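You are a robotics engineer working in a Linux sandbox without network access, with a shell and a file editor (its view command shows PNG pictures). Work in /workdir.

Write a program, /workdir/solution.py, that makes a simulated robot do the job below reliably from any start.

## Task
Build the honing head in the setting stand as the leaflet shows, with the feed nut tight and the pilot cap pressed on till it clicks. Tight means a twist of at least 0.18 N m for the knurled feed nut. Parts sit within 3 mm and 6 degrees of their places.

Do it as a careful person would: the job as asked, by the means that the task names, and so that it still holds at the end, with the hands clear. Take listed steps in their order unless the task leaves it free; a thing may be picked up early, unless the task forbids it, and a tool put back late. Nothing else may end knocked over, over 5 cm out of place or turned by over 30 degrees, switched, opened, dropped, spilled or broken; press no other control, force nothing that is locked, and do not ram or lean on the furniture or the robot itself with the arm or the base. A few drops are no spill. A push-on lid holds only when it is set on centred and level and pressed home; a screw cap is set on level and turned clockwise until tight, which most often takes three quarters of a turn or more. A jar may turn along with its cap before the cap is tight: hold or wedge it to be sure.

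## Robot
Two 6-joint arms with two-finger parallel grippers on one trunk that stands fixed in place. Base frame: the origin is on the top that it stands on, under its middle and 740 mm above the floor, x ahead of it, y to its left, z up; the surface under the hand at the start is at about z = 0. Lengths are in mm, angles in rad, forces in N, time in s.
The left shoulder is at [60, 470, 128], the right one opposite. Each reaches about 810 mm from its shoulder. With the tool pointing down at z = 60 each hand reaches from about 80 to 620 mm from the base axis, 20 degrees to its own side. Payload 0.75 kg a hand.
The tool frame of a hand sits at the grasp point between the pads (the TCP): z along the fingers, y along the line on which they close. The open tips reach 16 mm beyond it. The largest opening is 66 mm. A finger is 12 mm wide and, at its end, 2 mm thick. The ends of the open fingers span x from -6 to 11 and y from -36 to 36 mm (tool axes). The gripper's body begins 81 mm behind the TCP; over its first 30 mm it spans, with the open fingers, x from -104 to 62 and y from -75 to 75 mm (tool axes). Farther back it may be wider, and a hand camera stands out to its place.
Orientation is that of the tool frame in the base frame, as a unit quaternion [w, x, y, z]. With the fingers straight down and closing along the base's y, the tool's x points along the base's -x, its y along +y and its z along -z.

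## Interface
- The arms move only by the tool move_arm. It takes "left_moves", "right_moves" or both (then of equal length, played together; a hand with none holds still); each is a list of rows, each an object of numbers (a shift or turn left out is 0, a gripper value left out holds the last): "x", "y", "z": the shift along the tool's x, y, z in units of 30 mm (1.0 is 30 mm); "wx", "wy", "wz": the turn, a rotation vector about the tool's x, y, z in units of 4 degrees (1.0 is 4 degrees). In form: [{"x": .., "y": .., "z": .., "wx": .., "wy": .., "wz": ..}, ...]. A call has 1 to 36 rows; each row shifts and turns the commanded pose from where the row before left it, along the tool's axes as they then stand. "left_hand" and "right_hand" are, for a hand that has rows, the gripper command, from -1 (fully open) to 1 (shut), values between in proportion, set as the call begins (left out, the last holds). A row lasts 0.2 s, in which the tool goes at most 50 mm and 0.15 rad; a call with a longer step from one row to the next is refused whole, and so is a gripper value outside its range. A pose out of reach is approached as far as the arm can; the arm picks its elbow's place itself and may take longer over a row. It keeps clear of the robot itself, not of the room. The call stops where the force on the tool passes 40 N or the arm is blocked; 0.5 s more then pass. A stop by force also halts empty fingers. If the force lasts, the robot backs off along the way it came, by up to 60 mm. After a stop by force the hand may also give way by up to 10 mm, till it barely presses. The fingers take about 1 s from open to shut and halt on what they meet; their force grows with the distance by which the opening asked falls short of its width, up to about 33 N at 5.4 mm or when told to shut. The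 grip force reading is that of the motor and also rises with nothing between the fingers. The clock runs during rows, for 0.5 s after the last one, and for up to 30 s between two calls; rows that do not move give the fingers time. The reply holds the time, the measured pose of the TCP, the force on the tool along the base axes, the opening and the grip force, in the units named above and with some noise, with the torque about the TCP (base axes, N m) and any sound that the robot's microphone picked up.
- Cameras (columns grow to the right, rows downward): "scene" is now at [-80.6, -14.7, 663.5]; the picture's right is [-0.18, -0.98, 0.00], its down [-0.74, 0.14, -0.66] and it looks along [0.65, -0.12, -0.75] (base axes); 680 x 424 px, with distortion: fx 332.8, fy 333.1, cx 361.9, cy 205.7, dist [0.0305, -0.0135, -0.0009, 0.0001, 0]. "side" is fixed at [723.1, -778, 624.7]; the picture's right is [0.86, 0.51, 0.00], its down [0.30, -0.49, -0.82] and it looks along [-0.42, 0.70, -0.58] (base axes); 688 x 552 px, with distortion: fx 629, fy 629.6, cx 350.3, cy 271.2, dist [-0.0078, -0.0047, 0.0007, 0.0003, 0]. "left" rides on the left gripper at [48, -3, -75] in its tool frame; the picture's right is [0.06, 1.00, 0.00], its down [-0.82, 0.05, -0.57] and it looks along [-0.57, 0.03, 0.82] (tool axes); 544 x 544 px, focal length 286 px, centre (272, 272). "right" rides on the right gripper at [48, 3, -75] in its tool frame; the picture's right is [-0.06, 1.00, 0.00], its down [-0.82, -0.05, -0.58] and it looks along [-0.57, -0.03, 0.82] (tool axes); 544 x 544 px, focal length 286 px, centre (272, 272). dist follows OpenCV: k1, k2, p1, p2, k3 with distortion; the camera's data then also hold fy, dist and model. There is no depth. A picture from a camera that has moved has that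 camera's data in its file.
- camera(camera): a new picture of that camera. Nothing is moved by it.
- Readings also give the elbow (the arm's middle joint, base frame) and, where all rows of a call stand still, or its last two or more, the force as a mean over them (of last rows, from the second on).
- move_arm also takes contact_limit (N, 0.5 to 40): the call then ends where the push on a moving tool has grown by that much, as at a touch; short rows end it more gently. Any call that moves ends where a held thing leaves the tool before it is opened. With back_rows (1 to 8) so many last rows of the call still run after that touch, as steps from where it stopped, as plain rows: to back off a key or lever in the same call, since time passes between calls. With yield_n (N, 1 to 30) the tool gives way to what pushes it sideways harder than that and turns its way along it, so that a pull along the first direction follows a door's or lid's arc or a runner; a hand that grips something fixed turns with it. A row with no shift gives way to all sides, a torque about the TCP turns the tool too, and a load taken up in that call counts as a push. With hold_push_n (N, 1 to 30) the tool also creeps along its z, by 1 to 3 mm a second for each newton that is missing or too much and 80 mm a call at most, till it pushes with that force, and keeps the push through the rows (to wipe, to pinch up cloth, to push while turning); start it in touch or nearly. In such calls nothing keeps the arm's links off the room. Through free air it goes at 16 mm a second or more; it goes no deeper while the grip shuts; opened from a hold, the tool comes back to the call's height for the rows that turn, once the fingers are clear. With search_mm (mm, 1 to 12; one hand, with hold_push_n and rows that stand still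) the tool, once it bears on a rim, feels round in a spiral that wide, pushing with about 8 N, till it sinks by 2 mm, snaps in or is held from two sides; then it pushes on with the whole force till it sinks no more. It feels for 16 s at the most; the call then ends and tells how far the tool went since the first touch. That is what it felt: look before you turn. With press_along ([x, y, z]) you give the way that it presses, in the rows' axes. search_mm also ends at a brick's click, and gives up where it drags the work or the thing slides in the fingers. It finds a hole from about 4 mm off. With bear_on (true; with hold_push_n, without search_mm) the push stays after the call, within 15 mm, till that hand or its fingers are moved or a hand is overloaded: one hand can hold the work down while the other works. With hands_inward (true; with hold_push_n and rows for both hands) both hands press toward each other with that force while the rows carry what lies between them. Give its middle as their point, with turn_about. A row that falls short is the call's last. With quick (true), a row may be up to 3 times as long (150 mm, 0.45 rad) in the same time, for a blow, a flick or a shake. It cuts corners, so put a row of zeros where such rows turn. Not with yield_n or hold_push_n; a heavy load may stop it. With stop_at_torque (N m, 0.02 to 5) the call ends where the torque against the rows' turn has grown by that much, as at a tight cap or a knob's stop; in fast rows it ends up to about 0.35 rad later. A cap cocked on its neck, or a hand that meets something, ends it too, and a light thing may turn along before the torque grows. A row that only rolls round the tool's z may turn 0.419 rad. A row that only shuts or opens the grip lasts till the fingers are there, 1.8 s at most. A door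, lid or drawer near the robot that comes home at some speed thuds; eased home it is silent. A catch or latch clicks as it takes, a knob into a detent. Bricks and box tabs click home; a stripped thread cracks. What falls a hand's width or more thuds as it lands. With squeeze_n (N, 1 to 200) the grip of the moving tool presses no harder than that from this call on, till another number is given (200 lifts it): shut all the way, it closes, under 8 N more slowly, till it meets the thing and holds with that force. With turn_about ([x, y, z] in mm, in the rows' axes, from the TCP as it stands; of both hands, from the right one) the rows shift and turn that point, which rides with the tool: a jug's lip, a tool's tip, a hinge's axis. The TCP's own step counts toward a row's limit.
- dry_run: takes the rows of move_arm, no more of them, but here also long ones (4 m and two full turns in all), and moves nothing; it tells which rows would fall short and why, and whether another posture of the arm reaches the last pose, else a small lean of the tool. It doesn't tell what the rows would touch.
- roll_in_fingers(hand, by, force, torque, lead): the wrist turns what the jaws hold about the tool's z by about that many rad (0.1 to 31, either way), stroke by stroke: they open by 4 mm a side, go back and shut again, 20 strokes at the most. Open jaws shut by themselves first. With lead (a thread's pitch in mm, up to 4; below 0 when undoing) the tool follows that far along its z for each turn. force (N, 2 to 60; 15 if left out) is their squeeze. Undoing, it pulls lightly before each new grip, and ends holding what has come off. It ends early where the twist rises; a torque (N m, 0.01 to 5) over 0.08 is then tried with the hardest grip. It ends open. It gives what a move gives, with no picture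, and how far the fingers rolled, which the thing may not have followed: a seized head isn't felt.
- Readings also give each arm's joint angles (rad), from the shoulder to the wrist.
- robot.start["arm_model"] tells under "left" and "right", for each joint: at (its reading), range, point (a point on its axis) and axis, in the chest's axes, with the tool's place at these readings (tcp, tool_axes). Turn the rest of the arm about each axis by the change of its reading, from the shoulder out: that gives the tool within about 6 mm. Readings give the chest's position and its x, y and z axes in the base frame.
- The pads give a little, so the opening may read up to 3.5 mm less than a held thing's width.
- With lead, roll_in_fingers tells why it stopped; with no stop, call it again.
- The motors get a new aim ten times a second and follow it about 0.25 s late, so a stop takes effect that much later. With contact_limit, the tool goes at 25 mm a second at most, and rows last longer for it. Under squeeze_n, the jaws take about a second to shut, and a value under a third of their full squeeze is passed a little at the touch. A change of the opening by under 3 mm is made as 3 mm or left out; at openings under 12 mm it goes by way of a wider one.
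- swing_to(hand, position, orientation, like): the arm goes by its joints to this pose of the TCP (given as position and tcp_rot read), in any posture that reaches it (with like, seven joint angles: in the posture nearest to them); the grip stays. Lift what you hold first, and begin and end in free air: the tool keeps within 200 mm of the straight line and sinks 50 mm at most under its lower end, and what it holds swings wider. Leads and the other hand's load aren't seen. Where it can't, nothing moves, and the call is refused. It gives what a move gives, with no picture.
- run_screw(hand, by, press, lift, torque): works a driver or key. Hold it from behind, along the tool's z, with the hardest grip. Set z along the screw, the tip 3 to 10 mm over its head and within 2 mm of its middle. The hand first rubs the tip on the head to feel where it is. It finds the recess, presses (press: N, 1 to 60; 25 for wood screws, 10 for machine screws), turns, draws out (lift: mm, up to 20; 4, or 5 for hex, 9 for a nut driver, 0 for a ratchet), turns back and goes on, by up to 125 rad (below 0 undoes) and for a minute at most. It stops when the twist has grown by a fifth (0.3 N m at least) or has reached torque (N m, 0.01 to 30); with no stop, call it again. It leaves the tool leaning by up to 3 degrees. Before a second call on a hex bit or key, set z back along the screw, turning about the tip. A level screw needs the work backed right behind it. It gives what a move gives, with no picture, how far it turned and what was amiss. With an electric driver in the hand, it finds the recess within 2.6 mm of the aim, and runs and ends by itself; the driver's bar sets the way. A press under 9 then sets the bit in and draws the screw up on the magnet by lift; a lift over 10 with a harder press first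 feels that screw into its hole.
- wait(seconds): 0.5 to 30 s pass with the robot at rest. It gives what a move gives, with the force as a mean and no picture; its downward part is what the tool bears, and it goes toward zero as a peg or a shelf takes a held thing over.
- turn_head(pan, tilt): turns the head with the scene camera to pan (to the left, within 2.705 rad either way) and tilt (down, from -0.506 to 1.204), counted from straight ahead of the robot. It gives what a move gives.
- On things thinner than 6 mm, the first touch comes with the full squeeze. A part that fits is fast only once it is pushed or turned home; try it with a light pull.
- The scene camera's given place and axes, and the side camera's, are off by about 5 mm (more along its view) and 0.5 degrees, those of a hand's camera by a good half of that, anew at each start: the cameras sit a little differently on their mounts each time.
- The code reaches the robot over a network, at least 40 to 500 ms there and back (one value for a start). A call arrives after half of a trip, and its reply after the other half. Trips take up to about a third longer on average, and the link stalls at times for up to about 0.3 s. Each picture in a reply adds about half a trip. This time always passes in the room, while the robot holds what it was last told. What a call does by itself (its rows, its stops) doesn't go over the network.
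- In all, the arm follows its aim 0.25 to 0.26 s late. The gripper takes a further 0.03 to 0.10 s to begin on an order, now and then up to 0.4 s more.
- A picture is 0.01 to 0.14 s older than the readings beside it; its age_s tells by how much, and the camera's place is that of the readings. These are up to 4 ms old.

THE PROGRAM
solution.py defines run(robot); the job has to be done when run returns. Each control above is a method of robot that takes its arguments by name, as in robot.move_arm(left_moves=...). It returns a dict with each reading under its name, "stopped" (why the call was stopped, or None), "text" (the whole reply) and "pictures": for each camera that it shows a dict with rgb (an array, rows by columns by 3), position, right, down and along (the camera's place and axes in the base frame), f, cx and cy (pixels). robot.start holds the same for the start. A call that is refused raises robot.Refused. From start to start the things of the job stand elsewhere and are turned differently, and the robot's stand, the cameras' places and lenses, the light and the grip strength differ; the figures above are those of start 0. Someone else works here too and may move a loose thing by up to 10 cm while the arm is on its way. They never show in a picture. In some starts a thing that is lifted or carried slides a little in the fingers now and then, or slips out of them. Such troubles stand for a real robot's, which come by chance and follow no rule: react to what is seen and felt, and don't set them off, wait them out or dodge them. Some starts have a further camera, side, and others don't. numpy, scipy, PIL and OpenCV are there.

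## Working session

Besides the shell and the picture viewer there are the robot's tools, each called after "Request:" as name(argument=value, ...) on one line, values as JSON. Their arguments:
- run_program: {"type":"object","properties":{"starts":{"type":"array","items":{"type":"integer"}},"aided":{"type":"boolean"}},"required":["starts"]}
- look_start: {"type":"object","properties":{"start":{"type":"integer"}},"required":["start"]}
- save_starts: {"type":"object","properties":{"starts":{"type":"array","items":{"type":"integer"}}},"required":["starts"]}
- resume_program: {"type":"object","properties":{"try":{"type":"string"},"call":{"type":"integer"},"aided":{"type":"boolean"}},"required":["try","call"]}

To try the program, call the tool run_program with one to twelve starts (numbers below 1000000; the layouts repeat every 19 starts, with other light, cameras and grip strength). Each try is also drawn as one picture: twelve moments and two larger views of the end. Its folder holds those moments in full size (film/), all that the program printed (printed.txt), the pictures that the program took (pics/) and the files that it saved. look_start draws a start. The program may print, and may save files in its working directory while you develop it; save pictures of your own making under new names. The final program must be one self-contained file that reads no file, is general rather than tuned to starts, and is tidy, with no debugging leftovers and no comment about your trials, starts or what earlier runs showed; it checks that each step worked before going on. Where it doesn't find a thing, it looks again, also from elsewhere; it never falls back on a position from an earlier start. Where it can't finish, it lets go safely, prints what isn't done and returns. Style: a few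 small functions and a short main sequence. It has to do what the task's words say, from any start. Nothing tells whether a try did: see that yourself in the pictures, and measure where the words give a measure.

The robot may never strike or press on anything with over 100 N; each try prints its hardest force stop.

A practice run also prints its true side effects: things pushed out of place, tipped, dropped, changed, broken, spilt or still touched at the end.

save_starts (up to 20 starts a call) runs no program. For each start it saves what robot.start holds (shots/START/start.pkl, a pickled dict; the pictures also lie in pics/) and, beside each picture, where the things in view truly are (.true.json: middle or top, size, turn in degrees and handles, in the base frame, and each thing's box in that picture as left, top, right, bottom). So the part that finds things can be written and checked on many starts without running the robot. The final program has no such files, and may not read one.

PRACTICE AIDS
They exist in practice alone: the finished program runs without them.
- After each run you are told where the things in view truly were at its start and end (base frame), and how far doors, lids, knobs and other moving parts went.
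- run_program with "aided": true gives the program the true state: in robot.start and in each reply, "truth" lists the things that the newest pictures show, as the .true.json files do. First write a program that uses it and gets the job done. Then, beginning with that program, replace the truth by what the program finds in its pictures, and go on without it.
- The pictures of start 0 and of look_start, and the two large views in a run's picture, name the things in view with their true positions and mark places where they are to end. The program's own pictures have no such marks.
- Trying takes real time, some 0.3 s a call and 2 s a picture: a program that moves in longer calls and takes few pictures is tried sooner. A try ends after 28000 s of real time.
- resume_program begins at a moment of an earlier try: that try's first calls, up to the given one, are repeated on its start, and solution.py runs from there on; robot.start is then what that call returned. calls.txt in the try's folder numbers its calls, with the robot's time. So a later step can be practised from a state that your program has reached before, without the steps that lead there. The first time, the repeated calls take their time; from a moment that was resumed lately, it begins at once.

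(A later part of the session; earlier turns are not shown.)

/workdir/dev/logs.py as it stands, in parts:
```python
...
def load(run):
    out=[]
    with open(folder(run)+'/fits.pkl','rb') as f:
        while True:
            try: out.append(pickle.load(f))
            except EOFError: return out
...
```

```bash
cd /workdir/dev; cat src/h_find.py src/i_steps.py src/j_main.py
```

```text
# ---------------------------------------------------------------- finding things

FIXED = ("robot", "stand", "rack", "holder", "strip", "leaflet")
LEAST_SCORE = {"body": 0.3, "stone": 0.35, "cone": 0.28, "cup": 0.3, "spring": 0.15, "washer": 0.25, "nut": 0.18, "cap": 0.3}
YAWS = {"body": EVERY_15[:6], "stone": EVERY_15}
RESTING = {"body": [(0, 21)], "stone": [(0, 5.8), (76 * DEG, 4.9), (-76 * DEG, 4.9), (np.pi, 5.65)],
           "cone": [(0, 8.4)], "spring": [(0, 8)], "cap": [(0, 9)]}


def stances(kind, middle, across, high):
    """The ways in which a part may rest near this point: for each its likely poses, their covariance and a handicap."""
    centred = shift(*-SHAPES[kind].middle)

    def stance(turn, yaws, height, tilt, spin_doubt, handicap):
        poses = [shift(*middle[:2], max(height, middle[2]) if high else height) @ spin(yaw) @ turn @ centred for yaw in yaws]
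        return poses, carry_over(spread(across, across, 0.4 + high, tilt, tilt, spin_doubt), turn @ centred), handicap

    yield stance(np.eye(4), YAWS.get(kind, [0]), SHAPES[kind].middle[2], 0.3, 6 if kind in YAWS else 0.01, 0)
    for roll, height in RESTING.get(kind, ()):
        yield stance(pitch(-np.pi / 2) @ spin(roll), EVERY_15, height, 1.5, 6, 0.05)
    if high and kind in ("washer", "nut", "cup"):
        for yaws in EVERY_15[::2].reshape(4, 3):
            yield stance(pitch(35 * DEG), yaws, 10, 9, 9, 0.05)


def seen_share(cell, thing, eye):
    """How much of the thing nothing else hides from the eye."""
    points = apply(thing.pose, (thing.shape.corners + thing.shape.middle)[::3] / 2)
    hidden = [other.shape.hides(apply(inv(other.pose), points), apply(inv(other.pose), eye), 0) for other in cell.others(thing)]
    return 1 - np.any(hidden, 0).mean()


def look_at(cell, thing, earlier=()):
    """A view of the thing from above, from a direction unlike those of the earlier views."""
    def cost(option):
        arm, joints = option
        eye = (forward(arm.side, joints + arm.offsets) @ arm.mount)[:3, 3]
        ray = (eye - thing.middle) / norm(eye - thing.middle)
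        alike = sum(max(0.55 - norm(ray - (view.pose[:3, 3] - thing.middle) / norm(view.pose[:3, 3] - thing.middle)), 0)
                    for view in earlier)
        return (strain(joints) + 0.3 * np.abs(joints - arm.joints).max() + 0.3 * norm(thing.middle - links(arm.side, 0 * joints)[0][:3, 3]) / 200
                + 6 * alike + 2 * abs(ray[2] - 0.85) - 4 * seen_share(cell, thing, eye))

    distance = 95 + 0.75 * thing.shape.middle[2]
    options = [(arm, joints) for arm in cell.arms for joints in cell.viewpoints(arm, thing.middle, (distance, distance + 40))]
    if not options:
        raise Failed("no hand can look at the " + thing.kind)
    arm, joints = min(options, key=cost)
    cell.travel(arm, joints, 28)
    return cell.look(arm)


def doubt_in(view, pose):
    return carry_over(view.doubt, inv(view.pose) @ pose)


def fit_twice(views, thing, stance, others):
    """The score and the pose of a stance that is fitted to one view and then checked and bettered in the other."""
    guesses, cov, handicap = stance
    first = locate(views[0], thing, cov, others, guesses, samples=4 if len(guesses) > 1 else 10)
    cov = np.linalg.inv(np.linalg.inv(cov) + first.info)
    second = locate(views[1], thing.at(first.pose), cov + sum(doubt_in(view, first.pose) for view in views), others)
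    return (first.score + second.score) / 2 - handicap, second.pose, handicap


def examine(cell, part):
    """Measures from two sides how and where a part rests. Tells whether it is there."""
    views = [look_at(cell, part)]
    views.append(look_at(cell, part, views))
    others = cell.others(part)
    near = any(thing.shape.gap(apply(inv(thing.pose), [part.middle]), np.zeros(1)) < 25 for thing in others)
    score, pose, handicap = max((fit_twice(views, part, stance, others) for stance in stances(part.kind, part.middle, 9, 7 * near)),
                                key=lambda result: result[0])
    say("examined", part.kind, float(score), apply(pose, part.shape.middle), pose[:3, 2]); truth(part.kind)  #DBG
    if score < LEAST_SCORE[part.kind]:
        return False
    if not handicap:
        pose = shift(*pose[:3, 3]) @ spin(np.arctan2(pose[1, 0], pose[0, 0]))
    lowest = apply(pose, part.shape.corners)[:, 2].min()
    part.pose, part.exact = shift(z=-lowest * (lowest < 2.5)) @ pose, True
    for thing in others:
        if not thing.exact and thing.kind != "robot" and norm(thing.middle - part.middle) < 150:
            place_neighbour(views, thing, cell.others(thing))
    return True


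def place_neighbour(views, thing, others):
    """Betters the place of something that the hand has to keep clear of."""
    cov = spread(8, 8, 0.4, 0.3, 0.3, 1.5)
    fits = [locate(view, thing, cov + doubt_in(view, thing.pose), others) for view in views]
    if min(fit.score for fit in fits) > LEAST_SCORE.get(thing.kind, 0.35) and norm((fits[0].pose - fits[1].pose)[:2, 3]) < 4:
        thing.pose, thing.exact = shift(*(fits[1].pose - thing.pose)[:2, 3]) @ thing.pose, True


# ---------------------------------------------------------------- handling parts

SNUG = spread(0.8, 0.5, 0.8, 0.7, 0.9, 0.7)
SLIPPED = spread(4, 1, 4, 2, 7, 2)
BODY_PLAY = spread(0.4, 0.4, 0.2, 0.15, 0.15, 1.5)
NUDGES = ((0, 0), (0, 0), (1, 0), (-1, 0), (0, 1), (0, -1), (0, 0))


class Hold:
    """A part in the fingers: its pose in the tool as gripped and as last measured, and the opening it was gripped at."""

    def __init__(self, part, pose, width):
        self.part, self.gripped, self.pose, self.width = part, pose, pose, width


def check_hold(cell, arm, view):
    """Measures where the held part sits in the fingers; it may have slid."""
    hold = arm.hold
    if abs(arm.opening - hold.width) > 3:
        raise Failed("it has left the fingers")
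    view.blockers.pop()
    snug, slipped = (locate(view, hold.part.at(view.tool @ hold.gripped), carry_over(doubt, shift(*-TIP) @ hold.gripped),
                            cell.others(), samples=samples) for doubt, samples in ((SNUG, 6), (SLIPPED, 16)))
    if slipped.score > max(snug.score + 0.06, LEAST_SCORE[hold.part.kind]):
        hold.gripped = hold.pose = inv(view.tool) @ slipped.pose
        say("   SLIPPED")  #DBG
    elif snug.score > LEAST_SCORE[hold.part.kind]:
        hold.pose = inv(view.tool) @ snug.pose
    view.blockers.append(hold.part.at(view.tool @ hold.pose))


def pick(cell, arm, part, grasp):
    """Takes the part and lifts it."""
    arm.grip(wide_for(grasp))
    cell.travel(arm, arm.joints_for(part.pose @ grasp.tool @ shift(z=-BACK_OFF)))
    view = cell.look(arm)
    if part.base:
        cell.sight(arm, view, part.base.kind)
    tilt = 1.5 if part.base or part.pose[2, 2] < 0.99 else 0.2
    cov = carry_over(spread(2, 2, 1, tilt, tilt, 2 if part.kind in YAWS else 0.01), shift(*-part.shape.middle))
    fit = locate(view, part, cov + doubt_in(view, part.pose), cell.others(part))
    truth(part.kind)  #DBG
    if fit.score < LEAST_SCORE[part.kind] or norm(apply(fit.pose, grasp.point) - apply(part.pose, grasp.point)) > 7:
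        part.exact = False
        raise Failed("it is not where it was seen")
    part.pose, tool = fit.pose, fit.pose @ grasp.tool
    arm.glide(tool @ shift(z=-24), TIP, 12)
    arm.glide(tool @ shift(z=-13), TIP, 10, 1.3)
    arm.glide(tool, TIP, 7, 1.0)
    arm.grip(0)
    part.base, part.exact = None, False
    if abs(arm.opening + 1 - grasp.width) > 2.5:
        arm.grip(wide_for(grasp))
        raise Failed("the fingers did not close on it")
    gripped = inv(arm.pose) @ part.pose
    arm.hold = Hold(part, shift(y=-apply(gripped, grasp.point)[1]) @ gripped, arm.opening)
    arm.line(shift(z=12) @ arm.pose, 6)
    arm.line(shift(z=40) @ arm.target, 14)
    check_hold(cell, arm, cell.look(arm))
    stamp(part.kind, "picked"); truth(part.kind)  #DBG


def observe(cell, arm, job):
    """Measures the held part and the job's anchor in one picture. Returns the anchor's pose."""
    view, anchor = cell.look(arm), job.anchor
    if anchor.kind != "robot":
        cell.sight(arm, view, (anchor.base or anchor).kind)
    check_hold(cell, arm, view)
    if anchor.kind == "body" and arm.hold.part.kind == "stone":
        fit = locate(view, anchor, BODY_PLAY + doubt_in(view, anchor.pose), cell.others(anchor))
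        if fit.score > 0.35 and fit.count > 100:
            anchor.pose = anchor.pose @ spin(untwist(inv(anchor.pose) @ fit.pose)[5])
            return fit.pose
    return anchor.pose


def lower(arm, seat, job):
    """Lets the held part down towards the seat step by step. Tells whether it got to where it is let go."""
    def height():
        return (arm.pose @ arm.hold.pose)[2, 3] - seat[2, 3]

    goal = job.entry + 7
    while height() > job.release + 1 and height() - goal < 7.5:
        if height() > job.entry - 3:
            goal -= 4
            arm.glide(shift(z=goal) @ seat @ inv(arm.hold.pose), arm.hold.pose[:3, 3], 4)
        else:
            goal -= np.clip(height() - job.release - 1, 3, 9)
            arm.line(shift(z=goal) @ seat @ inv(arm.hold.pose), 3)
        say("   lower", float(goal), float(height()), (arm.pose @ arm.hold.pose - seat)[:2, 3], arm.reply[arm.side + "_ft_force"])  #DBG
    return height() < job.release + 3.5


def insert(cell, arm, job):
    """Carries the held part over the best of the job's seats and lets it down. Returns that seat."""
    hold = arm.hold
    seat = best_seat(cell, arm, hold.part, inv(hold.pose), hold.width, job, slack=1.5)[1]
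    if seat is None:
        raise Failed("it cannot be set in as it is held")
    cell.travel(arm, arm.joints_for(shift(z=job.hover) @ job.anchor.pose @ seat @ inv(hold.pose), -0.03))
    for nudge in NUDGES:
        for height, tolerance in ((job.entry + 15, np.inf), (job.entry + 7, 0.7)):
            place = shift(*nudge) @ observe(cell, arm, job) @ seat
            arm.glide(shift(z=height) @ place @ inv(hold.pose), hold.pose[:3, 3], 8, tolerance)
        truth(hold.part.kind)  #DBG
        if lower(arm, place, job):
            return seat
        stamp("BLOCKED"); cell.look(arm); truth(hold.part.kind)  #DBG
        arm.line(shift(z=job.entry + 20) @ place @ inv(hold.pose), 8)
    raise Failed("it does not go in")


def let_go(cell, arm, pose):
    """Opens the fingers, notes the pose that the part drops to, and draws the hand back until it is clear."""
    hold, arm.hold = arm.hold, None
    hold.part.pose = pose
    arm.line(arm.pose)
    arm.grip(hold.width + (6 if hold.part.kind == "stone" else 10))
    arm.line(arm.target @ shift(z=-BACK_OFF), 12)
    rise_clear(cell, arm)


def rise_clear(cell, arm):
    """Lifts the hand straight up until there is room round it."""
    for rise in range(0, 130, 10):
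        joints = arm.joints_for(shift(z=rise) @ arm.target, -0.03)
        if joints is None:
            rise = max(rise - 10, 0)
            break
        if cell.gap(arm, joints, arm.opening, hold=arm.hold) > 15:
            break
    if rise:
        arm.line(shift(z=rise) @ arm.target, 15)


def height_over_seat(cell, arm, part):
    """How far over its seat a part is seen that has been let go, or None if it is not seen there."""
    views = [cell.look(arm)]
    for _ in range(3):
        cell.sight(arm, views[-1], part.base.kind)
        fit = locate(views[-1], part, spread(0.6, 0.6, 2.5, 1, 1, 1.5) + doubt_in(views[-1], part.pose), cell.others(part))
        say("seated?", part.kind, float(fit.score), fit.count, (fit.pose - part.pose)[:3, 3]); truth(part.kind)  #DBG
        return fit.pose[2, 3] - part.pose[2, 3]


def transfer(cell, part, job):
    """Takes a part to one of the job's seats. Returns that seat."""
    cost, arm, grasp = best_grasp(cell, part, job)
    if arm is None:
        raise Failed("no grasp fits it")
    say("grasp", part.kind, arm.side, float(cost), (part.pose @ grasp.tool)[:3, 2], grasp.width)  #DBG
    pick(cell, arm, part, grasp)
    arm.heard = ""
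    seat = insert(cell, arm, job)
    if part.kind == "cap" and job.anchor.kind == "body":
        press(arm, 22)
    let_go(cell, arm, job.anchor.pose @ seat)
    if job.anchor.kind != "robot":
        part.base, part.exact = job.anchor.base or job.anchor, True
        height_over_seat(cell, arm, part)
    return seat


def press(arm, most):
    """Pushes straight down until it clicks, the push reaches `most` or the hand has sunk by 8 mm."""
    start = arm.pose[2, 3]
    for _ in range(14):
        if "snap" in arm.heard or "click" in arm.heard or arm.push > most or start - arm.pose[2, 3] > 8:
            break
        arm.line(shift(z=-3) @ arm.target)
        say("   press", float(start - arm.pose[2, 3]), arm.push)  #DBG


def upright_hand(cell, height, opening):
    """The arm and the tool pose that serve best to work from above on the head's axis, with the finger tips at this height."""
    def cost(option):
        arm, tool = option
        stages = [(tool @ spin(angle) @ shift(z=-back), opening) for back, angle in ((0, 0), (0, 1), (25, 1), (50, 0))]
        return rate(cell, arm, stages, cell.things["nut"], np.inf, 3)

    axis = cell.things["body"].pose @ shift(z=height + TIP[2])
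    arm, tool = min(((arm, axis @ pointing(azimuth, 0)) for arm in cell.arms for azimuth in EVERY_15), key=cost)
    if cost((arm, tool)) == np.inf:
        raise Failed("no hand reaches over the head")
    return arm, tool


def tighten(cell):
    """Screws the nut down in strokes of the wrist until the twist rises, then twists it as hard as the fingers can."""
    body, nut = cell.things["body"], cell.things["nut"]
    arm, tool = upright_hand(cell, (inv(body.pose) @ nut.pose)[2, 3] + 4, 46)
    sign = joint_signs(arm.side)[5]

    def take(last_joint, aside):
        """Grips the nut anew with the wrist's last joint at this angle."""
        arm.roll(last_joint - sign * arm.goal[5])
        goal = shift(*apply(nut.pose, (0, 0, 4 + TIP[2])) - arm.target[:3, 3]) @ arm.target @ shift(x=-aside)
        arm.glide(goal, (aside, 0, TIP[2]), 6, 0.8)
        arm.grip(0)
        if abs(arm.opening - 31) > 2.5:
            raise Failed("the fingers did not close on the nut")

    def leave():
        arm.grip(46)
        arm.line(shift(z=10) @ arm.target)

    arm.grip(46)
    cell.travel(arm, arm.joints_for(tool @ shift(z=-50)))
    cell.sight(arm, cell.look(arm), "stand")
    arm.glide(tool @ shift(z=-12), TIP, 12)
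    turned = 0
    for _ in range(14):
        take(-2.6, 1)
        arm.line(shift(z=-2) @ arm.target)
        start, stopped = arm.joints[5], arm.roll(5.2, stop_at_torque=0.16)
        turned += sign * (arm.joints[5] - start)
        nut.pose = body.pose @ shift(z=max(NUT_START - turned * THREAD_PITCH / (2 * np.pi), NUT_SEAT))
        cell.look(arm); truth("nut")  #DBG
        leave()
        if stopped:
            take(0, 3)
            tight = arm.roll(0.4, 0.05, stop_at_torque=0.19)
            arm.roll(0.25, 0.08)
            leave()
            say("tight", tight, float(turned))  #DBG
            if tight:
                break
    else:
        raise Failed("the nut does not get tight")
    nut.pose = body.pose @ shift(z=NUT_SEAT)
    arm.line(shift(z=35) @ arm.target, 12)
    height_over_seat(cell, arm, nut)


NUT_START, NUT_SEAT, THREAD_PITCH = 134.5, 128, 1.05


# ---------------------------------------------------------------- the job

def job_for(cell, kind):
    """Where a part of this kind goes next."""
    stand, body = cell.things["stand"], cell.things.get("body")
    if kind == "body":
        return Job(stand, [shift(z=16) @ spin(angle) for angle in QUARTERS], 55, 26, 0)
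    if kind == "stone":
        seats = [spin(angle) @ shift(17.6, 0, 32.5) for angle in QUARTERS]
        return Job(body, [seat for seat in seats if is_free(cell, "stone", body.pose @ seat)], 95, 53.5, 12)
    foot, release = {"cone": (54, 8), "cup": (84, 4), "spring": (104, 6), "washer": (122, 3), "nut": (NUT_START, 0), "cap": (147, 3)}[kind]
    return Job(body, [shift(z=foot) @ spin(angle) for angle in EVERY_15], 181 - foot, 156 - foot, release)


def is_free(cell, kind, pose):
    return all(norm(thing.pose[:3, 3] - pose[:3, 3]) > 6 for thing in cell.others() if thing.kind == kind)


def stopover(cell, part, job):
    """A job that stands the part where it can be taken to its seat from: in a pocket of the rack or on the table."""
    if part.kind == "stone":
        rack = cell.things["rack"]
        seats = [shift(0, y, 6) @ spin(angle) for y in POCKETS for angle in QUARTERS]
        interim = Job(rack, [seat for seat in seats if is_free(cell, "stone", rack.pose @ seat)], 45, 20, 1)
    else:
        spots = [spot for spot in grid(range(150, 451, 50), range(-350, 351, 50), [0]) if all(
            thing.shape.gap(apply(inv(thing.pose), [spot + (0, 0, 10)]), np.zeros(1), 80) > 70 for thing in cell.others(part))]
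        spots = sorted(spots, key=lambda spot: norm(spot - part.middle))[:3]
        interim = Job(cell.things["robot"], [shift(*spot) @ spin(angle) for spot in spots for angle in EVERY_15[::2]], 40, 10, 0)
        return interim
    pose, useful = part.pose, []
    for seat in interim.seats:
        part.pose = interim.anchor.pose @ seat
        if best_grasp(cell, part, job)[1]:
            useful.append(seat)
    part.pose = pose
    return interim.only(useful)


def next_move(cell, parts, job):
    """The part to move next and its job; stones are shared out so that as many slots as can be are in direct reach."""
    shares = [job.only([seat]) for seat in job.seats] if parts[0].kind == "stone" else [job]
    costs = np.array([[min(best_grasp(cell, part, share)[0], 100) for share in shares] for part in parts])
    row, column = min(zip(*linear_sum_assignment(costs)), key=lambda pair: costs[pair])
    return parts[row], shares[column] if costs[row, column] < 100 else stopover(cell, parts[row], job)


def recover(cell, kind):
    """Sets down what a hand still holds and takes the hands out of the way."""
    for arm in cell.arms:
        if arm.hold and abs(arm.opening - arm.hold.width) > 3:
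            arm.hold = None
        rise_clear(cell, arm)
        if arm.hold:
            arm.hold.part.pose = arm.pose @ arm.hold.pose
            job = stopover(cell, arm.hold.part, job_for(cell, kind))
            let_go(cell, arm, job.anchor.pose @ insert(cell, arm, job))


def install(cell, kind):
    """Sets one part of this kind in its place, beginning anew when something goes wrong."""
    for _ in range(8):
        try:
            job = job_for(cell, kind)
            part, move = next_move(cell, find(cell, kind), job)
            transfer(cell, part, move)
            checkpoint(cell, kind)  #DBG
            if move.anchor is job.anchor:
                return
        except Failed as trouble:
            print("%s: %s; trying again" % (kind, trouble))
            stamp("TROUBLE", trouble); checkpoint(cell, "trouble")  #DBG
            recover(cell, kind)
    raise Failed("the %s is not in its place" % kind)


def prepare(cell):
    """Finds the fixtures and calibrates cameras and arms."""
    for arm in cell.arms:
        arm.grip(FULL_OPENING)
        arm.swing(PARKED)
    for arm in cell.arms:
        arm.calibrate_camera()
    find_fixtures(cell)
    cell.calibration = Calibration(cell.arms, [cell.things["stand"], cell.things["rack"]])
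    left, right = cell.arms
    cell.calibrate(right, ["stand"] * 3)
    cell.calibrate(left, ["stand", "rack", "rack"])
    cell.things["stand"].exact = cell.things["rack"].exact = True
    checkpoint(cell, "prepared")  #DBG


def run(robot):
    robot = Spy(robot)  #DBG
    cell = Cell(robot)
    try:
        prepare(cell)
        for kind in ("body", "stone", "stone", "stone", "stone", "cone", "cup", "spring", "washer", "nut"):
            install(cell, kind)
        tighten(cell)
        checkpoint(cell, "tight")  #DBG
        install(cell, "cap")
        cell.park()
        print("done")
    except (Failed, robot.Refused) as trouble:
        print("not finished:", trouble)
```

```bash
cd /workdir/dev; cat x5.py truthcell.py dbg.py build.py env.py s1.py logs.py
```

```text
STRIP_Y = {}
def scene_view(cell):
    pic = cell.robot.camera(camera='scene')['pictures']['scene']; v = View(pic); keep_picture(v, pic, 'scene'); return pic
def coarse(t, kind):
    return shift(*(np.array(t['centre']) + RANDOM.normal(0, 4, 3) * (1, 1, 0))) @ shift(*-SHAPES[kind].middle)
def find_fixtures(cell):
    cell.robot.turn_head(pan=-0.1, tilt=0.97)
    pic = scene_view(cell); tr = cell.robot.truth; T = cell.things
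    fill_from_truth(cell, tr, pic)
    T['stand'].pose = shift(T['rack'].pose[0, 3] + 30, T['rack'].pose[1, 3] - 240)
    for i in range(4): T['stone %d' % i].base = T['rack']; T['stone %d' % i].exact = True
    if T['body'].pose[2, 3] < -5: T['body'].pose = T['body'].pose @ shift(z=78) @ spin(0) @ shift(z=-21)
    say('layout', {k: t.pose[:3, 3].round() for k, t in T.items()})
def find(cell, kind):
    T = cell.things
    parts = [t for t in T.values() if t.kind == kind and t.base is not T['stand']]
    if kind == 'stone' and all(p.exact for p in parts): return parts
    cell.park(); scene_view(cell); tr = cell.robot.truth
    for k in ('body', 'cone', 'cup', 'spring', 'washer', 'nut', 'cap'):
        for t in tr:
            if k in t['name'] and not T[k].base and norm((T[k].middle - t['centre'])[:2]) > 15:
                say('MOVED', k, T[k].middle, t); T[k].pose, T[k].exact = coarse(t, k), False
            if k in t['name'] and k == kind: T[k].pose = coarse(t, k)
    if kind == 'stone':
        for p in parts:
            if not p.exact:
                t = [t for t in tr if 'stone' in t['name'] and all(norm(o.middle - t['centre']) > 8 for o in T.values() if o.kind == 'stone' and o.exact)]
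                if t: p.pose = coarse(t[0], kind); say('MOVED', t)
    for p in parts:
        if (kind != 'stone' or not p.exact) and not examine(cell, p): raise Failed('not found')
    return parts

NAMES = {'body': 'body', 'cone': 'cone', 'cup': 'cup', 'spring': 'spring', 'washer': 'washer', 'nut': 'nut', 'cap': 'cap', 'leaflet': 'leaflet'}
def true_pose(t, kind):
    H = SHAPES[kind].corners[:, 2].max()
    return shift(*t['centre']) @ spin((t['yaw'] + (90 if kind == 'leaflet' else 0)) * DEG) @ shift(z=-H / 2)
def fill_from_truth(cell, truth, scene):
    T = cell.things; st = sorted([t for t in truth if 'stone' in t['name']], key=lambda t: t['centre'][1])
    rack = np.mean([t['centre'] for t in st], 0) * [1, 1, 0]
    T['rack'] = Thing('rack', shift(*rack))
    for i, t in enumerate(st): T['stone %d' % i] = Thing('stone', true_pose(t, 'stone'))
    for k in NAMES:
        for t in truth:
            if k in t['name']: T[k] = Thing(k, true_pose(t, k))
    v = View(scene); im = cv2.GaussianBlur(v.image, (0, 0), 1); im = im / np.median(im[150:330, 200:480], (0, 1))
    n, lab, stats, cen = cv2.connectedComponentsWithStats(((im[..., 1] > 1.25 * im[..., 0]) & (im[..., 1] > 0.15)).astype(np.uint8))
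    u = cen[1 + stats[1:, 4].argmax()]; ray = v.pose[:3, :3] @ np.r_[(u - v.centre) / v.focal, 1]; p = v.pose[:3, 3] + ray * (14 - v.pose[2, 3]) / ray[2]
    T['stand'] = Thing('stand', shift(rack[0] + 30, round(p[1] / 50) * 50, 0))
    T['holder'] = Thing('holder', shift(rack[0] + 110, 100, 0))
    T['strip'] = Thing('strip', shift(rack[0] + 110, T['washer'].pose[1, 3] + 60 if T['washer'].pose[2, 3] > 17 else round((T['washer'].pose[1, 3] - 10) / 50) * 50 + 10, 0))

import pickle, time, os
np.set_printoptions(precision=2, suppress=True, linewidth=170)
DBG = dict(out=None, n=0, robot=None, live=False, time=0)
def say(*a):
    if DBG['live']: print(*['%.2f' % x if isinstance(x, float) else x for x in a], file=DBG['out'], flush=True)
    elif DBG.get('echo'): print(*['%.2f' % x if isinstance(x, float) else x for x in a])
def dump(x):
    if DBG['live']:
        with open('fits.pkl', 'ab') as f: pickle.dump(x, f)
def keep_picture(view, picture, cam):
    DBG['n'] += 1; view.id = DBG['n']
    if DBG['live']:
        meta = {k: v for k, v in picture.items() if k != 'rgb'}
        dump(('pic', view.id, cam, meta, cv2.imencode('.png', picture['rgb'])[1], view.pose, getattr(view, 'joints', None), getattr(view, 'tool', None), DBG['robot'].opening(cam)))
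def pack(t): return (t.kind, t.pose)
def record(view, thing, cov, others, guesses, fit):
    dump(('fit', getattr(view, 'id', 0), pack(thing), cov, [pack(o) for o in others], guesses, fit.pose, fit.info, fit.score, fit.count, view.pose))
    d = untwist(inv(thing.pose) @ fit.pose)
    say('   fit', '#%d' % getattr(view, 'id', 0), thing.kind, float(fit.score), fit.count, d[:3], d[3:] / DEG)
class Spy:
    STD = ('time', 'left_', 'right_', 'chest', 'head', 'left joints', 'right joints', 'stops so far')
    def __init__(s, robot):
        s.r = robot; s.start = robot.start; s.Refused = robot.Refused; s.last = robot.start; s.n = 0
        DBG.update(out=open('log.txt', 'w'), live=True, robot=s)
    def opening(s, cam): return s.last.get(cam + '_opening')
    def __getattr__(s, name):
        def call(**kw):
            r = getattr(s.r, name)(**kw); s.n += 1
            if 'left_position' in r:
                s.last = r
                dump(('call', s.n, name, kw, {k: v for k, v in r.items() if k not in ('pictures', 'truth')}))
                x = ' | '.join(l for l in r['text'].split('\n') if not l.startswith(s.STD))
                if x: say('   >>', s.n, name, x[:400])
            if r.get('truth'):
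                s.truth = r['truth']
                if name == 'camera': dump(('true', DBG['n'] + 1, r['truth']))
            return r
        return call
def stamp(*a):
    r = DBG['robot']
    if r: say('==', *a, '| call', r.n, 't', r.last['time'], 'cpu', time.process_time(), 'MB', __import__('resource').getrusage(0).ru_maxrss // 1024)
def checkpoint(cell, name):
    r = DBG['robot']
    if not r: return
    stamp(name)
    key = {id(t): k for k, t in cell.things.items()}
    state = dict(things={k: (t.kind, t.pose, t.base and key[id(t.base)], t.exact) for k, t in cell.things.items()},
                 arms=[{k: v for k, v in a.__dict__.items() if k not in ('hold', 'reply', 'robot')} for a in cell.arms],
                 hold=[a.hold and (key[id(a.hold.part)], {k: v for k, v in a.hold.__dict__.items() if k != 'part'}) for a in cell.arms],
                 cal={k: v for k, v in cell.calibration.__dict__.items() if k not in ('arms', 'fixtures')}, call=r.n, last={k: v for k, v in r.last.items() if k != 'pictures'},
                 extra={k: v for k, v in cell.__dict__.items() if k not in ('robot', 'arms', 'things', 'calibration')})
    pickle.dump(state, open('cp_%03d_%s.pkl' % (r.n, name.replace(' ', '_')), 'wb'))
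def restore(robot, path):
    s = pickle.load(open(path, 'rb')); robot.start = robot.last = s['last']; robot.n = s['call']; cell = Cell(robot)
    cell.things = {k: Thing(*v[:2]) for k, v in s['things'].items()}; cell.__dict__.update(s['extra'])
    for k, v in s['things'].items(): cell.things[k].base, cell.things[k].exact = v[2] and cell.things[v[2]], v[3]
    for a, d, h in zip(cell.arms, s['arms'], s['hold']):
        a.__dict__.update(d)
        if np.allclose(a.goal, PARKED): a.goal = PARKED
        if h: a.hold = Hold.__new__(Hold); a.hold.__dict__.update(h[1]); a.hold.part = cell.things[h[0]]
    cell.calibration = Calibration(cell.arms, [cell.things['stand'], cell.things['rack']]); cell.calibration.__dict__.update(s['cal'])
    return cell
def truth(name):
    r = DBG['robot']
    if r and hasattr(r, 'truth'): say('   TRUTH', name, [(t['centre'], t['yaw'], t['tilt']) for t in r.truth if name in t['name']])
import sys,glob,re,os
D=os.path.dirname(os.path.abspath(__file__))
def source(debug=True):
    s=''.join(open(f).read() for f in sorted(glob.glob(D+'/src/*.py')))
    if debug: return s+open(D+'/dbg.py').read()
    return ''.join(l for l in s.splitlines(True) if '#DBG' not in l).rstrip()+'\n'
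if __name__=='__main__':
    a=sys.argv[1:] 
    s=source(False) if a==['final'] else source()+''.join(open(D+'/'+f).read() for f in a)
    compile(s,'solution.py','exec'); open(D+'/../solution.py','w').write(s); print(len(s.splitlines()),'lines')
import build
exec(compile(build.source(),'sol','exec'))
from logs import *
RUNS=['21_0']+['22_%d'%s for s in (14,5,10,4,17,1,11,13,16)]+['23_%d'%s for s in (21,22,25,26,27,28,31,34,37,19)]
def scenes(first=True):
    import os
    if not os.path.exists('scenes.pkl'):
        out=[]
        for r in RUNS:
            L=load(r); ids=[x[1] for x in L if x[0]=='pic' and x[2]=='scene']
            for i in (ids[:3] if r.startswith('23') else ids[:1]):
                out.append((r,i,[x for x in L if x[0]=='pic' and x[1]==i],[x[2] for x in L if x[0]=='true' and x[1]==i][0]))
        pickle.dump(out,open('scenes.pkl','wb'))
    for r,i,L,tr in pickle.load(open('scenes.pkl','rb')):
        if not first or not r.startswith('23') or i==3: yield r,view_of(L,i),tr
def true_of(tr,k):
    st=[t['centre'] for t in tr if 'stone' in t['name']]; rack=np.mean(st,0)*[1,1,0]
    if k=='rack': return rack+(0,0,13)
    if k=='stand': return rack+(30,-240,22)
    if k=='holder': return np.array([rack[0]+110,rack[1]-40,16])
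    if k=='strip':
        w=[t['centre'] for t in tr if 'washer' in t['name']][0]; return np.array([rack[0]+110,rack[1]-480,12])
    t=[t for t in tr if k in t['name']]
    return np.array(t[0]['centre']) if t else np.full(3,np.nan)
def locate_leaflet(v,others):
    guesses=[shift(x,y) for x in (400,480,560,640,720) for y in (-300,-150,0,150,300)]
    return locate(v,Thing('leaflet',guesses[0]),spread(35,70,1,0.3,0.3,7)+0*v.doubt,others,guesses,samples=6)
if __name__=='__main__':
  from s4 import lf_pose
  import env; env.EW=float(sys.argv[1])
  for r,v,tr in scenes():
    t0=time.process_time()
    others=[Thing('robot',np.eye(4))]; f=locate_leaflet(v,others); lf=Thing('leaflet',f.pose); others.append(lf)
    s='%-6s lf %.2f %s'%(r,f.score,'%3d'%norm((lf.pose-(lf.pose if lf_pose(r) is None else lf_pose(r)))[:2,3]))
    for k in ('stand','rack','strip','holder','cap','spring','cone','washer','cup','body','nut'):
        c=spot(v,k,others); c=c[:1]+[x for x in c[1:] if norm(x[1].middle-c[0][1].middle)>35]; e=norm((c[0][1].middle-true_of(tr,k))[:2]) if c else 999
        s+='|%s%3d/%2d %2d%s'%(k[:2],100*c[0][0] if c else 0,100*c[1][0] if len(c)>1 else 0,e,'L' if c and c[0][1].pose[2,2]<0.5 else '*' if c and c[0][1].pose[0,0]<0.99 else ' ')
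        if c: others.append(c[0][1])
        if k=='rack': others+=[Thing('stone',c[0][1].pose@shift(0,y,6)@spin(np.pi)) for y in POCKETS]
    print(s,'%.1f'%(time.process_time()-t0))
from env import *
import glob,sys
def folder(run):
    a,b=run.split('_'); return f'/workdir/runs/{int(a):03d}_start{b}'
def load(run):
    out=[]
    with open(folder(run)+'/fits.pkl','rb') as f:
        while True:
            try: out.append(pickle.load(f))
            except EOFError: return out
def view_of(L,i):
    e=[x for x in L if x[0]=='pic' and x[1]==i][0]; pic=dict(e[3]); pic['rgb']=cv2.imdecode(e[4],1); v=View(pic); v.pose=e[5]; v.id=i; v.joints=e[6]; v.tool=e[7]; v.opening=e[8]; v.cam=e[2]; v.pic=pic
    return v
def sheet(ims,cols=None,out='/workdir/pics/m1.png'):
    H=max(i.shape[0] for i in ims);W=max(i.shape[1] for i in ims); cols=cols or min(len(ims),max(1,1700//W))
    ims=[cv2.copyMakeBorder(i,0,H-i.shape[0],0,W-i.shape[1],0) for i in ims]
    while len(ims)%cols: ims.append(ims[0]*0)
    cv2.imwrite(out,np.vstack([np.hstack(ims[i:i+cols]) for i in range(0,len(ims),cols)]))
def overlay(v,things,others=(),size=420,box=None,gamma=0.7,label='',dots=True):
    us=[v.project(v.visible(t,[o for o in list(things)+list(others) if o is not t])[0],t.pose) for t in things]
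    if box is None:
        u=np.vstack([v.project(t.shape.corners,t.pose) for t in things]) if things else np.array([[0,0],v.size])
        lo=np.clip(u.min(0)-12,0,v.size-20).astype(int); hi=np.clip(u.max(0)+12,lo+20,v.size).astype(int)
    else: lo,hi=np.array(box[:2]),np.array(box[2:])
    sc=size/(hi-lo).max()
    im=(255*(np.clip(v.image[lo[1]:hi[1],lo[0]:hi[0],::-1],0,255)/255)**gamma).astype(np.uint8)
    im=cv2.resize(im,None,fx=sc,fy=sc,interpolation=cv2.INTER_CUBIC if sc>1 else cv2.INTER_AREA)
    for uu,col in zip(us*dots,[(0,255,0),(0,0,255),(255,0,255),(255,255,0)]*9):
        for p in (uu-lo+0.5)*sc-0.5: cv2.circle(im,(int(p[0]*16),int(p[1]*16)),10,col,-1,cv2.LINE_AA,4)
    cv2.putText(im,label,(3,14),0,0.5,(0,255,255),1,cv2.LINE_AA); return im
def thing_of(p,v): return Thing(p[0],p[1],fingers_shape(round(v.opening,1)) if p[0]=='fingers' else None)
if __name__=='__main__':
    # logs.py RUN size item... ; item = 12 (whole picture), 12:stone (fit crop), 12:stone- (no dots), 12@x0,y0,x1,y1
    L=load(sys.argv[1]); size=int(sys.argv[2]); ims=[]
    for a in sys.argv[3:]:
        box=None
        if '@' in a: a,box=a.split('@'); box=list(map(int,box.split(',')))
        dots=not a.endswith('-'); a=a.rstrip('-'); i,_,kind=a.partition(':'); v=view_of(L,int(i))
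        F=[x for x in L if x[0]=='fit' and x[1]==int(i) and x[2][0]==kind]
        if F:
            f=F[-1]; v.pose=f[10]
            if v.tool is not None and kind!='fingers': v.blockers=[Thing('fingers',v.tool,fingers_shape(round(v.opening,1)))]
            ims.append(overlay(v,[thing_of((kind,f[6]),v)],[thing_of(o,v) for o in f[4]],size,box,label='%s %.2f'%(a,f[8]),dots=dots))
        else: ims.append(overlay(v,[],size=size,box=box,label=a,gamma=0.8))
    sheet(ims)
```

View /workdir/start0/pics/000_scene.png

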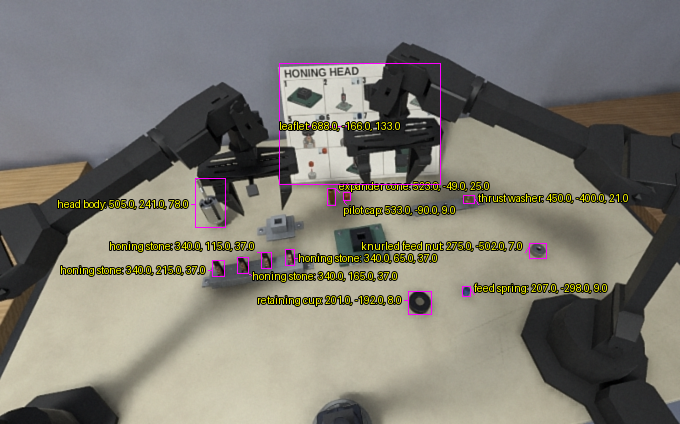

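```bash
cd /workdir/dev; cat s3.py s4.py q10.py x6.py; python3 - <<'E'
import json,glob
for s in range(19):
    t=json.load(open(glob.glob(f'/workdir/shots/{s}/**/*scene*.true.json',recursive=True)[0]))
    if isinstance(t,dict): t=t.get('things',t)
    print(s,' '.join('%s(%d,%d,%d)'%(x['name'].split()[-1][:4],*(x.get('centre') or x.get('middle'))) for x in t if 'stone' not in x['name']))
E
```

```text
from s1 import *
want=sys.argv[2:]; ims=[]; K=sys.argv[1]
for r,v,tr in scenes():
    if r not in want: continue
    others=[Thing('robot',np.eye(4))]; f=locate_leaflet(v,others); lf=Thing('leaflet',f.pose); others.append(lf)
    for k in ('stand','rack','strip','holder','cap','spring','cone','washer','cup','body','nut'):
        if k==K: E=evidence_for(v,k,others)
        c=spot(v,k,others)
        if c: others.append(c[0][1])
        if k=='rack': others+=[Thing('stone',c[0][1].pose@shift(0,y,6)@spin(np.pi)) for y in POCKETS]
    x0,x1,y0,y1=140,560,20,330; S=2
    im=cv2.resize(v.image[y0:y1,x0:x1,::-1].clip(0,255).astype(np.uint8),None,fx=S,fy=S,interpolation=cv2.INTER_CUBIC)
    for t in others:
        cs,_=cv2.findContours(cv2.resize(v.silhouette([t])[y0:y1,x0:x1],None,fx=S,fy=S,interpolation=0),cv2.RETR_EXTERNAL,cv2.CHAIN_APPROX_NONE); cv2.drawContours(im,cs,-1,(0,0,255) if t.kind==K else (0,255,0),1)
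    ims+=[im,cv2.resize(np.dstack([(E[y0:y1,x0:x1]*255).astype(np.uint8)]*3),None,fx=S,fy=S,interpolation=0)]
sheet(ims,2)
from s1 import *
LF={0:(688,-166,-96),2:(528,-55,-85),3:(554,-248,-91),4:(483,-57,-87),5:(539,-82,-95),6:(639,19,-96),7:(678,21,-92),8:(537,3,-97),9:(666,-153,-89),10:(648,8,-90),11:(531,-213,-88),12:(612,-4,-89),13:(597,-127,-85),14:(547,-130,-88),15:(457,78,-83),16:(595,-31,-93),17:(510,-129,-92),18:(540,-47,-92)}
def lf_pose(r):
    n=int(r.split('_')[1])%19
    return shift(*LF[n][:2])@spin((LF[n][2]+90)*DEG) if n in LF else None
if __name__=='__main__':
  S=[(v,lf_pose(r)) for r,v,tr in scenes() if lf_pose(r) is not None]
  for x0,z0,x1,z1 in [(-96,2,x,265) for x in (30,38,46,54,62,76,90)]+[(-96,8,46,265),(-90,8,46,265),(-96,2,38,258)]:
    sh=Shape(8).chain([(x0,-210),(x0,210)],z0).chain([(x1,-210),(x1,210)],z1).line((x0,210,z0),(x1,210,z1)).line((x0,-210,z0),(x1,-210,z1))
    F=[(locate(v,Thing('l',p,sh),spread(10,10,1,.3,.3,1)+doubt_in(v,p)),p) for v,p in S]
    print(x0,z0,x1,z1,'%.3f'%np.mean([f.score for f,p in F]),np.median([untwist(inv(p)@f.pose)*[1,1,1,57,57,57] for f,p in F],0))
from env import *
import json
def offline_cell(n):
    st=pickle.load(open(f'/workdir/shots/{n}/start.pkl','rb'))
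    class R: start=st
    cell=Cell(R); return cell
exec(open('truthcell.py').read())
def all_truth(n):
    import glob
    out=[]
    for f in glob.glob(f'/workdir/shots/{n}/pics/*.true.json'):
        for t in json.load(open(f))['things']:
            if not any(o['name']==t['name'] and o['centre']==t['centre'] for o in out): out.append(t)
    return out
if __name__=='__main__':
  for n in (0,6,1,11,17,3,2,16):
    cell=offline_cell(n); tr=all_truth(n); T=cell.things
    rack=np.mean([t['centre'] for t in tr if 'stone' in t['name']],0)*[1,1,0]
    T['rack']=Thing('rack',shift(*rack)); T['stand']=Thing('stand',shift(rack[0]+30,rack[1]-240)); T['holder']=Thing('holder',shift(rack[0]+110,100))
    for t in tr:
        if 'leaflet' in t['name']: T['leaflet']=Thing('leaflet',true_pose(t,'leaflet'))
    T['body']=Thing('body',T['stand'].pose@shift(z=16))
    S=[Thing('stone',T['rack'].pose@shift(0,y,6)@spin(np.pi)) for y in POCKETS]
    for i,s in enumerate(S): T['stone %d'%i]=s
    job=Job(T['body'],[spin(a)@shift(17.6,0,32.5) for a in QUARTERS],95,53.5,12)
    t0=time.process_time(); print('layout',n,rack)
    for s in S:
        row=[best_grasp(cell,s,job.only([seat])) for seat in job.seats]
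        print('  ',['%4.1f %s w%d %3d'%(c,a.side[0],g.width,np.degrees(np.arccos(-g.tool[2,2]))) if a else '      -      ' for c,a,g in row])
    print('  cpu',time.process_time()-t0)

def run(robot):
    robot = Spy(robot); cell = Cell(robot); rng = np.random.default_rng(int(robot.start['left_position'][0] * 10))
    for arm in cell.arms:
        arm.grip(FULL_OPENING); arm.swing(PARKED)
    for arm in cell.arms: arm.calibrate_camera()
    for pan, tilt in ((-0.1, 0.97), (-0.5, 1.15), (0.3, 1.1)):
        robot.turn_head(pan=pan, tilt=tilt)
        pic = robot.camera(camera='scene')['pictures']['scene']; keep_picture(View(pic), pic, 'scene')
    out = []
    for n in range(4000):
        arm = cell.arms[n % 2]
        if len(out) >= 110: break
        centre = [(60, 0), (60, 330 * SIDES[arm.side]), (-60, 0)][rng.integers(3)]
        tool = shift(centre[0] + rng.uniform(-130, 170), centre[1] + rng.uniform(-200, 200), rng.uniform(15, 250)) @ pointing(rng.uniform(0, 6.3), rng.uniform(-0.6, 1.1))
        j = arm.joints_for(tool)
        if j is None: continue
        g = cell.gap(arm, j, 66, within=100)
        if not -15 < g < 70: continue
        poses = [forward(arm.side, q) for q in np.linspace(arm.aim, j, 9)]
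        rows = [dict(zip(("x", "y", "z", "wx", "wy", "wz"), map(float, np.r_[row[:3] / 30, row[3:] / (4 * DEG)]))) for row in (untwist(inv(a) @ b) for a, b in zip(poses, poses[1:]))]
        try: r = robot.r.dry_run(**{arm.side + '_moves': rows})
        except robot.Refused as e: r = {'text': 'REFUSED ' + str(e)}
        out.append((arm.side, arm.aim, j, g, r['text'], {k: v for k, v in r.items() if k not in ('text', 'pictures', 'truth')}))
    pickle.dump(out, open('dry.pkl', 'wb'))
0 body(505,241,78) cone(523,-49,25) cup(201,-192,8) spri(207,-298,9) wash(450,-400,21) nut(275,-502,7) cap(533,-90,9) leaf(688,-166,133)
1 body(193,107,78) cone(235,-248,25) cup(203,-517,8) spri(443,-166,9) wash(350,-400,21) nut(380,-31,7) cap(308,-214,9)
2 body(126,300,78) cone(78,-70,25) cup(188,-344,8) spri(225,-166,9) wash(300,-350,21) nut(357,-282,7) cap(4,-237,9) leaf(528,-55,133)
3 body(315,79,78) cone(198,-90,25) cup(309,-52,8) spri(185,-411,9) wash(350,-450,21) nut(192,-148,7) cap(285,-461,9) leaf(554,-248,133)
4 body(96,-14,78) cone(49,-351,25) cup(292,27,8) spri(161,-79,9) wash(300,-350,21) nut(233,-373,7) cap(154,-150,9) leaf(483,-57,133)
5 body(307,-78,78) cone(366,-74,25) cup(101,-150,8) spri(364,-35,9) wash(301,-290,16) nut(41,-217,7) cap(372,-196,9) leaf(539,-82,133)
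6 body(200,168,78) cone(361,-22,25) cup(326,-194,8) spri(469,-240,9) wash(400,-400,21) nut(256,-269,7) cap(349,-487,9) leaf(639,19,133)
7 body(242,136,78) cone(303,-224,25) cup(168,-127,8) spri(383,-8,9) wash(450,-400,21) nut(165,-362,7) cap(486,-133,9) leaf(678,21,133)
8 body(131,72,78) cone(292,-113,25) cup(89,-117,8) spri(78,-188,9) wash(300,-350,21) nut(-11,-86,7) cap(381,-220,9) leaf(537,3,133)
9 body(278,-75,78) cone(336,-444,25) cup(452,-70,8) spri(288,-148,9) wash(450,-400,21) nut(510,-255,7) cap(280,-418,9) leaf(666,-153,133)
10 body(362,154,78) cone(384,-285,31) cup(124,-44,8) spri(413,-192,9) wash(403,-368,9) nut(491,-415,7) cap(195,-304,9) leaf(648,8,133)
11 body(76,-140,78) cone(188,-328,25) cup(339,-28,8) spri(196,-170,9) wash(300,-400,21) nut(212,-255,7) cap(150,-152,9) leaf(531,-213,133)
12 body(58,144,78) cone(432,-122,25) cup(66,-274,8) spri(324,-206,9) wash(348,-345,17) nut(429,-251,7) cap(234,-255,9) leaf(612,-4,133)
13 body(90,32,78) cone(321,-28,25) cup(389,-103,8) spri(201,-43,9) wash(351,-352,15) nut(365,-177,7) cap(259,-183,9) leaf(597,-127,133)
14 body(463,124,21) cone(232,-229,25) cup(300,-61,8) spri(209,-306,9) wash(304,-255,9) nut(368,-159,7) cap(103,-309,9) leaf(547,-130,133)
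15 body(245,-125,78) cone(152,-78,25) cup(525,-250,8) spri(178,-363,9) wash(296,-328,9) nut(427,-192,7) cap(306,-149,9) leaf(457,78,133)
16 body(433,20,78) cone(268,-346,25) cup(243,-151,8) spri(178,-56,9) wash(353,-334,16) nut(207,-242,7) cap(398,-227,9) leaf(595,-31,133)
17 body(313,-173,78) cone(84,-5,25) cup(154,-228,8) spri(197,-410,9) wash(250,-400,21) nut(37,-147,7) cap(301,-358,9) leaf(510,-129,133)
18 body(285,-12,78) cone(260,46,25) cup(66,-165,8) spri(325,-137,9) wash(300,-350,21) nut(348,-52,7) cap(220,-285,9) leaf(540,-47,133)
```

```bash
cd /workdir; grep -h "seated?" runs/022_*/log.txt | awk '{k=$2; printf "%s %s %s |", $3,$4,$0; print ""}' | sed 's/.*seated? //' | sort | awk '{printf "%s; ", $0; if (NR%3==0) print ""}' | cut -c1-200; echo; grep -c SLIPPED runs/022_*/log.txt; tail -qn1 runs/022_*/log.txt | cut -c1-100; grep -h "== cap\|== tight" runs/022_*/log.txt
```

```text
body 0.54 350 [ 0.45 -0.78 -0.09] |; body 0.57 473 [ 0.38 -0.12 -0.62] |; body 0.59 342 [ 0.38 -0.52  0.16] |; 
body 0.60 463 [0.41 0.62 0.63] |; body 0.61 338 [ 0.29 -0.42 -0.16] |; body 0.63 367 [-0.21  0.46 -0.08] |; 
body 0.64 363 [ 0.02 -0.21 -0.43] |; body 0.72 503 [ 0.61 -0.05 -0.09] |; cap 0.55 126 [-0.2   0.18  1.03] |; 
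cap 0.61 129 [-0.31  0.35 -0.13] |; cap 0.63 126 [-0.35  0.7  -0.22] |; cap 0.63 127 [0.12 0.12 0.72] |; 
cap 0.65 124 [ 0.34 -0.62  1.57] |; cone 0.47 64 [ 0.12 -0.04  1.43] |; cone 0.48 68 [0.57 0.3  1.33] |; 
cone 0.50 69 [-0.62  0.28  0.34] |; cone 0.52 62 [ 0.61  0.23 -0.03] |; cone 0.58 65 [ 0.84  0.22 -0.19] |; 
cone 0.58 71 [ 0.45 -0.36  0.82] |; cone 0.60 75 [-0.09 -0.05  0.35] |; cup 0.36 236 [ 0.93 -0.62  5.57] |; 
cup 0.57 187 [-0.39  0.25  0.23] |; cup 0.64 219 [ 0.05 -0.95  0.  ] |; cup 0.66 228 [ 0.25 -0.66  0.75] |; 
cup 0.68 227 [0.59 0.39 0.98] |; cup 0.69 221 [-0.3   0.95  0.46] |; cup 0.72 213 [-0.09 -0.04  1.1 ] |; 
nut 0.48 175 [ 0.12  0.14 -1.19] |; nut 0.49 170 [-0.67  0.2   0.96] |; nut 0.52 173 [ 0.05  0.38 -2.31] |; 
nut 0.55 171 [-0.02  0.46 -1.66] |; nut 0.55 173 [ 0.45 -0.05 -1.37] |; nut 0.57 167 [0.31 0.01 0.16] |; 
nut 0.57 172 [ 0.17  0.64 -1.27] |; nut 0.58 177 [0.13 0.14 0.75] |; nut 0.59 170 [ 1.03 -0.27 -1.16] |; 
nut 0.60 171 [ 0.66 -0.45 -0.28] |; spring 0.38 76 [-0.52 -0.4  -0.44] |; spring 0.39 70 [-0.45 -0.07 -0.5 ] |; 
spring 0.45 96 [-0.63 -0.69 -0.52] |; spring 0.47 107 [ 0.31 -0.43  0.85] |; spring 0.50 95 [-0.21 -0.39  0.18] |; 
spring 0.52 95 [ 0.6 -0.7 -0.2] |; stone 0.43 171 [-0.28  0.06  1.05] |; stone 0.44 173 [0.67 0.13 1.43] |; 
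stone 0.45 169 [ 0.4  -0.02  0.79] |; stone 0.46 47 [ 0.13  0.34 -0.16] |; stone 0.47 171 [0.33 0.15 1.03] |; 
stone 0.50 175 [-0.27  0.4   1.34] |; stone 0.51 171 [0.07 0.67 0.47] |; stone 0.51 175 [-0.05  0.3   1.4 ] |; 
stone 0.51 176 [-0.7  -0.23  1.25] |; stone 0.52 171 [0.11 0.43 1.17] |; stone 0.53 163 [-0.16  0.5   0.77] |; 
stone 0.53 165 [0.23 0.45 1.21] |; stone 0.53 168 [0.31 0.31 0.66] |; stone 0.53 172 [-0.17 -0.    0.26] |; 
stone 0.53 172 [0.26 0.05 1.23] |; stone 0.55 166 [-0.44  0.23 -0.26] |; stone 0.55 47 [-0.09  0.29  0.08] |; 
stone 0.58 141 [-0.35 -0.1  -0.13] |; stone 0.58 53 [-0.27  0.21 -0.01] |; stone 0.61 47 [ 0.11  0.45 -0.07] |; 
stone 0.63 155 [-1.73 -0.71  1.52] |; stone 0.67 28 [ 0.59 -0.13  0.14] |; stone 0.70 155 [-1.51  0.65  1.23] |; 
stone 0.70 158 [-1.41  0.33  1.89] |; stone 0.76 24 [ 0.13 -0.8   1.28] |; stone 0.79 28 [ 0.08  0.46 -0.25] |; 
stone 0.80 26 [ 0.11  0.31 -0.02] |; stone 0.81 18 [-0.03 -1.17  0.58] |; stone 0.82 22 [-0.27  0.12 -0.93] |; 
stone 0.83 28 [0.44 0.   0.02] |; stone 0.86 24 [ 0.33 -0.01 -0.12] |; stone 0.87 24 [-0.47 -0.   -0.14] |; 
stone 0.88 29 [-0.16 -0.1   0.15] |; stone 0.90 23 [ 0.05 -0.    0.01] |; stone 0.90 30 [-0.1  -0.1   0.45] |; 
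washer 0.56 112 [-0.04  0.13  0.78] |; washer 0.59 104 [ 0.3   0.69 -0.83] |; washer 0.65 107 [ 0.22 -0.91  1.08] |; 
washer 0.65 99 [-0.36  1.04 -1.7 ] |; washer 0.70 99 [ 1.13  0.23 -1.96] |; 

runs/022_start1/log.txt:5
runs/022_start10/log.txt:3
runs/022_start11/log.txt:5
runs/022_start13/log.txt:3
runs/022_start14/log.txt:0
runs/022_start16/log.txt:2
runs/022_start17/log.txt:4
runs/022_start4/log.txt:0
runs/022_start5/log.txt:1
   travel right 14 0 [ 0.15 -0.45  1.7   0.    1.75  0.15]
== trouble | call 380 t 517.70 cpu 45.51 MB 181
   travel right 13 0 [ 0.15 -0.45  1.7   0.    1.75  0.15]
   travel right 13 0 [ 0.15 -0.45  1.7   0.    1.75  0.15]
== trouble | call 71 t 139.00 cpu 11.29 MB 182
   travel right 15 0 [ 0.15 -0.45  1.7   0.    1.75  0.15]
== trouble | call 287 t 458.20 cpu 36.49 MB 182
   >> 349 move_arm right hand out of reach, approached as far as the arm can: row 8 (row 8: joint 5 
   travel right 16 0 [ 0.15 -0.45  1.7   0.    1.75  0.15]
== tight | call 470 t 643.60 cpu 37.74 MB 184
== cap picked | call 488 t 669.10 cpu 39.98 MB 184
== cap | call 502 t 684.80 cpu 41.51 MB 184
== tight | call 490 t 654.60 cpu 46.00 MB 184
== cap picked | call 507 t 681.90 cpu 48.35 MB 184
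== cap | call 522 t 699.60 cpu 49.99 MB 184
== tight | call 514 t 719.10 cpu 45.55 MB 183
== cap picked | call 531 t 746.20 cpu 47.74 MB 183
== cap | call 550 t 768.20 cpu 49.26 MB 183
== tight | call 481 t 724.60 cpu 37.67 MB 183
== cap picked | call 507 t 768.80 cpu 42.58 MB 183
== cap | call 524 t 789.40 cpu 44.13 MB 183
== tight | call 456 t 599.50 cpu 36.75 MB 181
== cap picked | call 473 t 622.40 cpu 39.20 MB 181
== cap | call 492 t 639.80 cpu 40.70 MB 181
```

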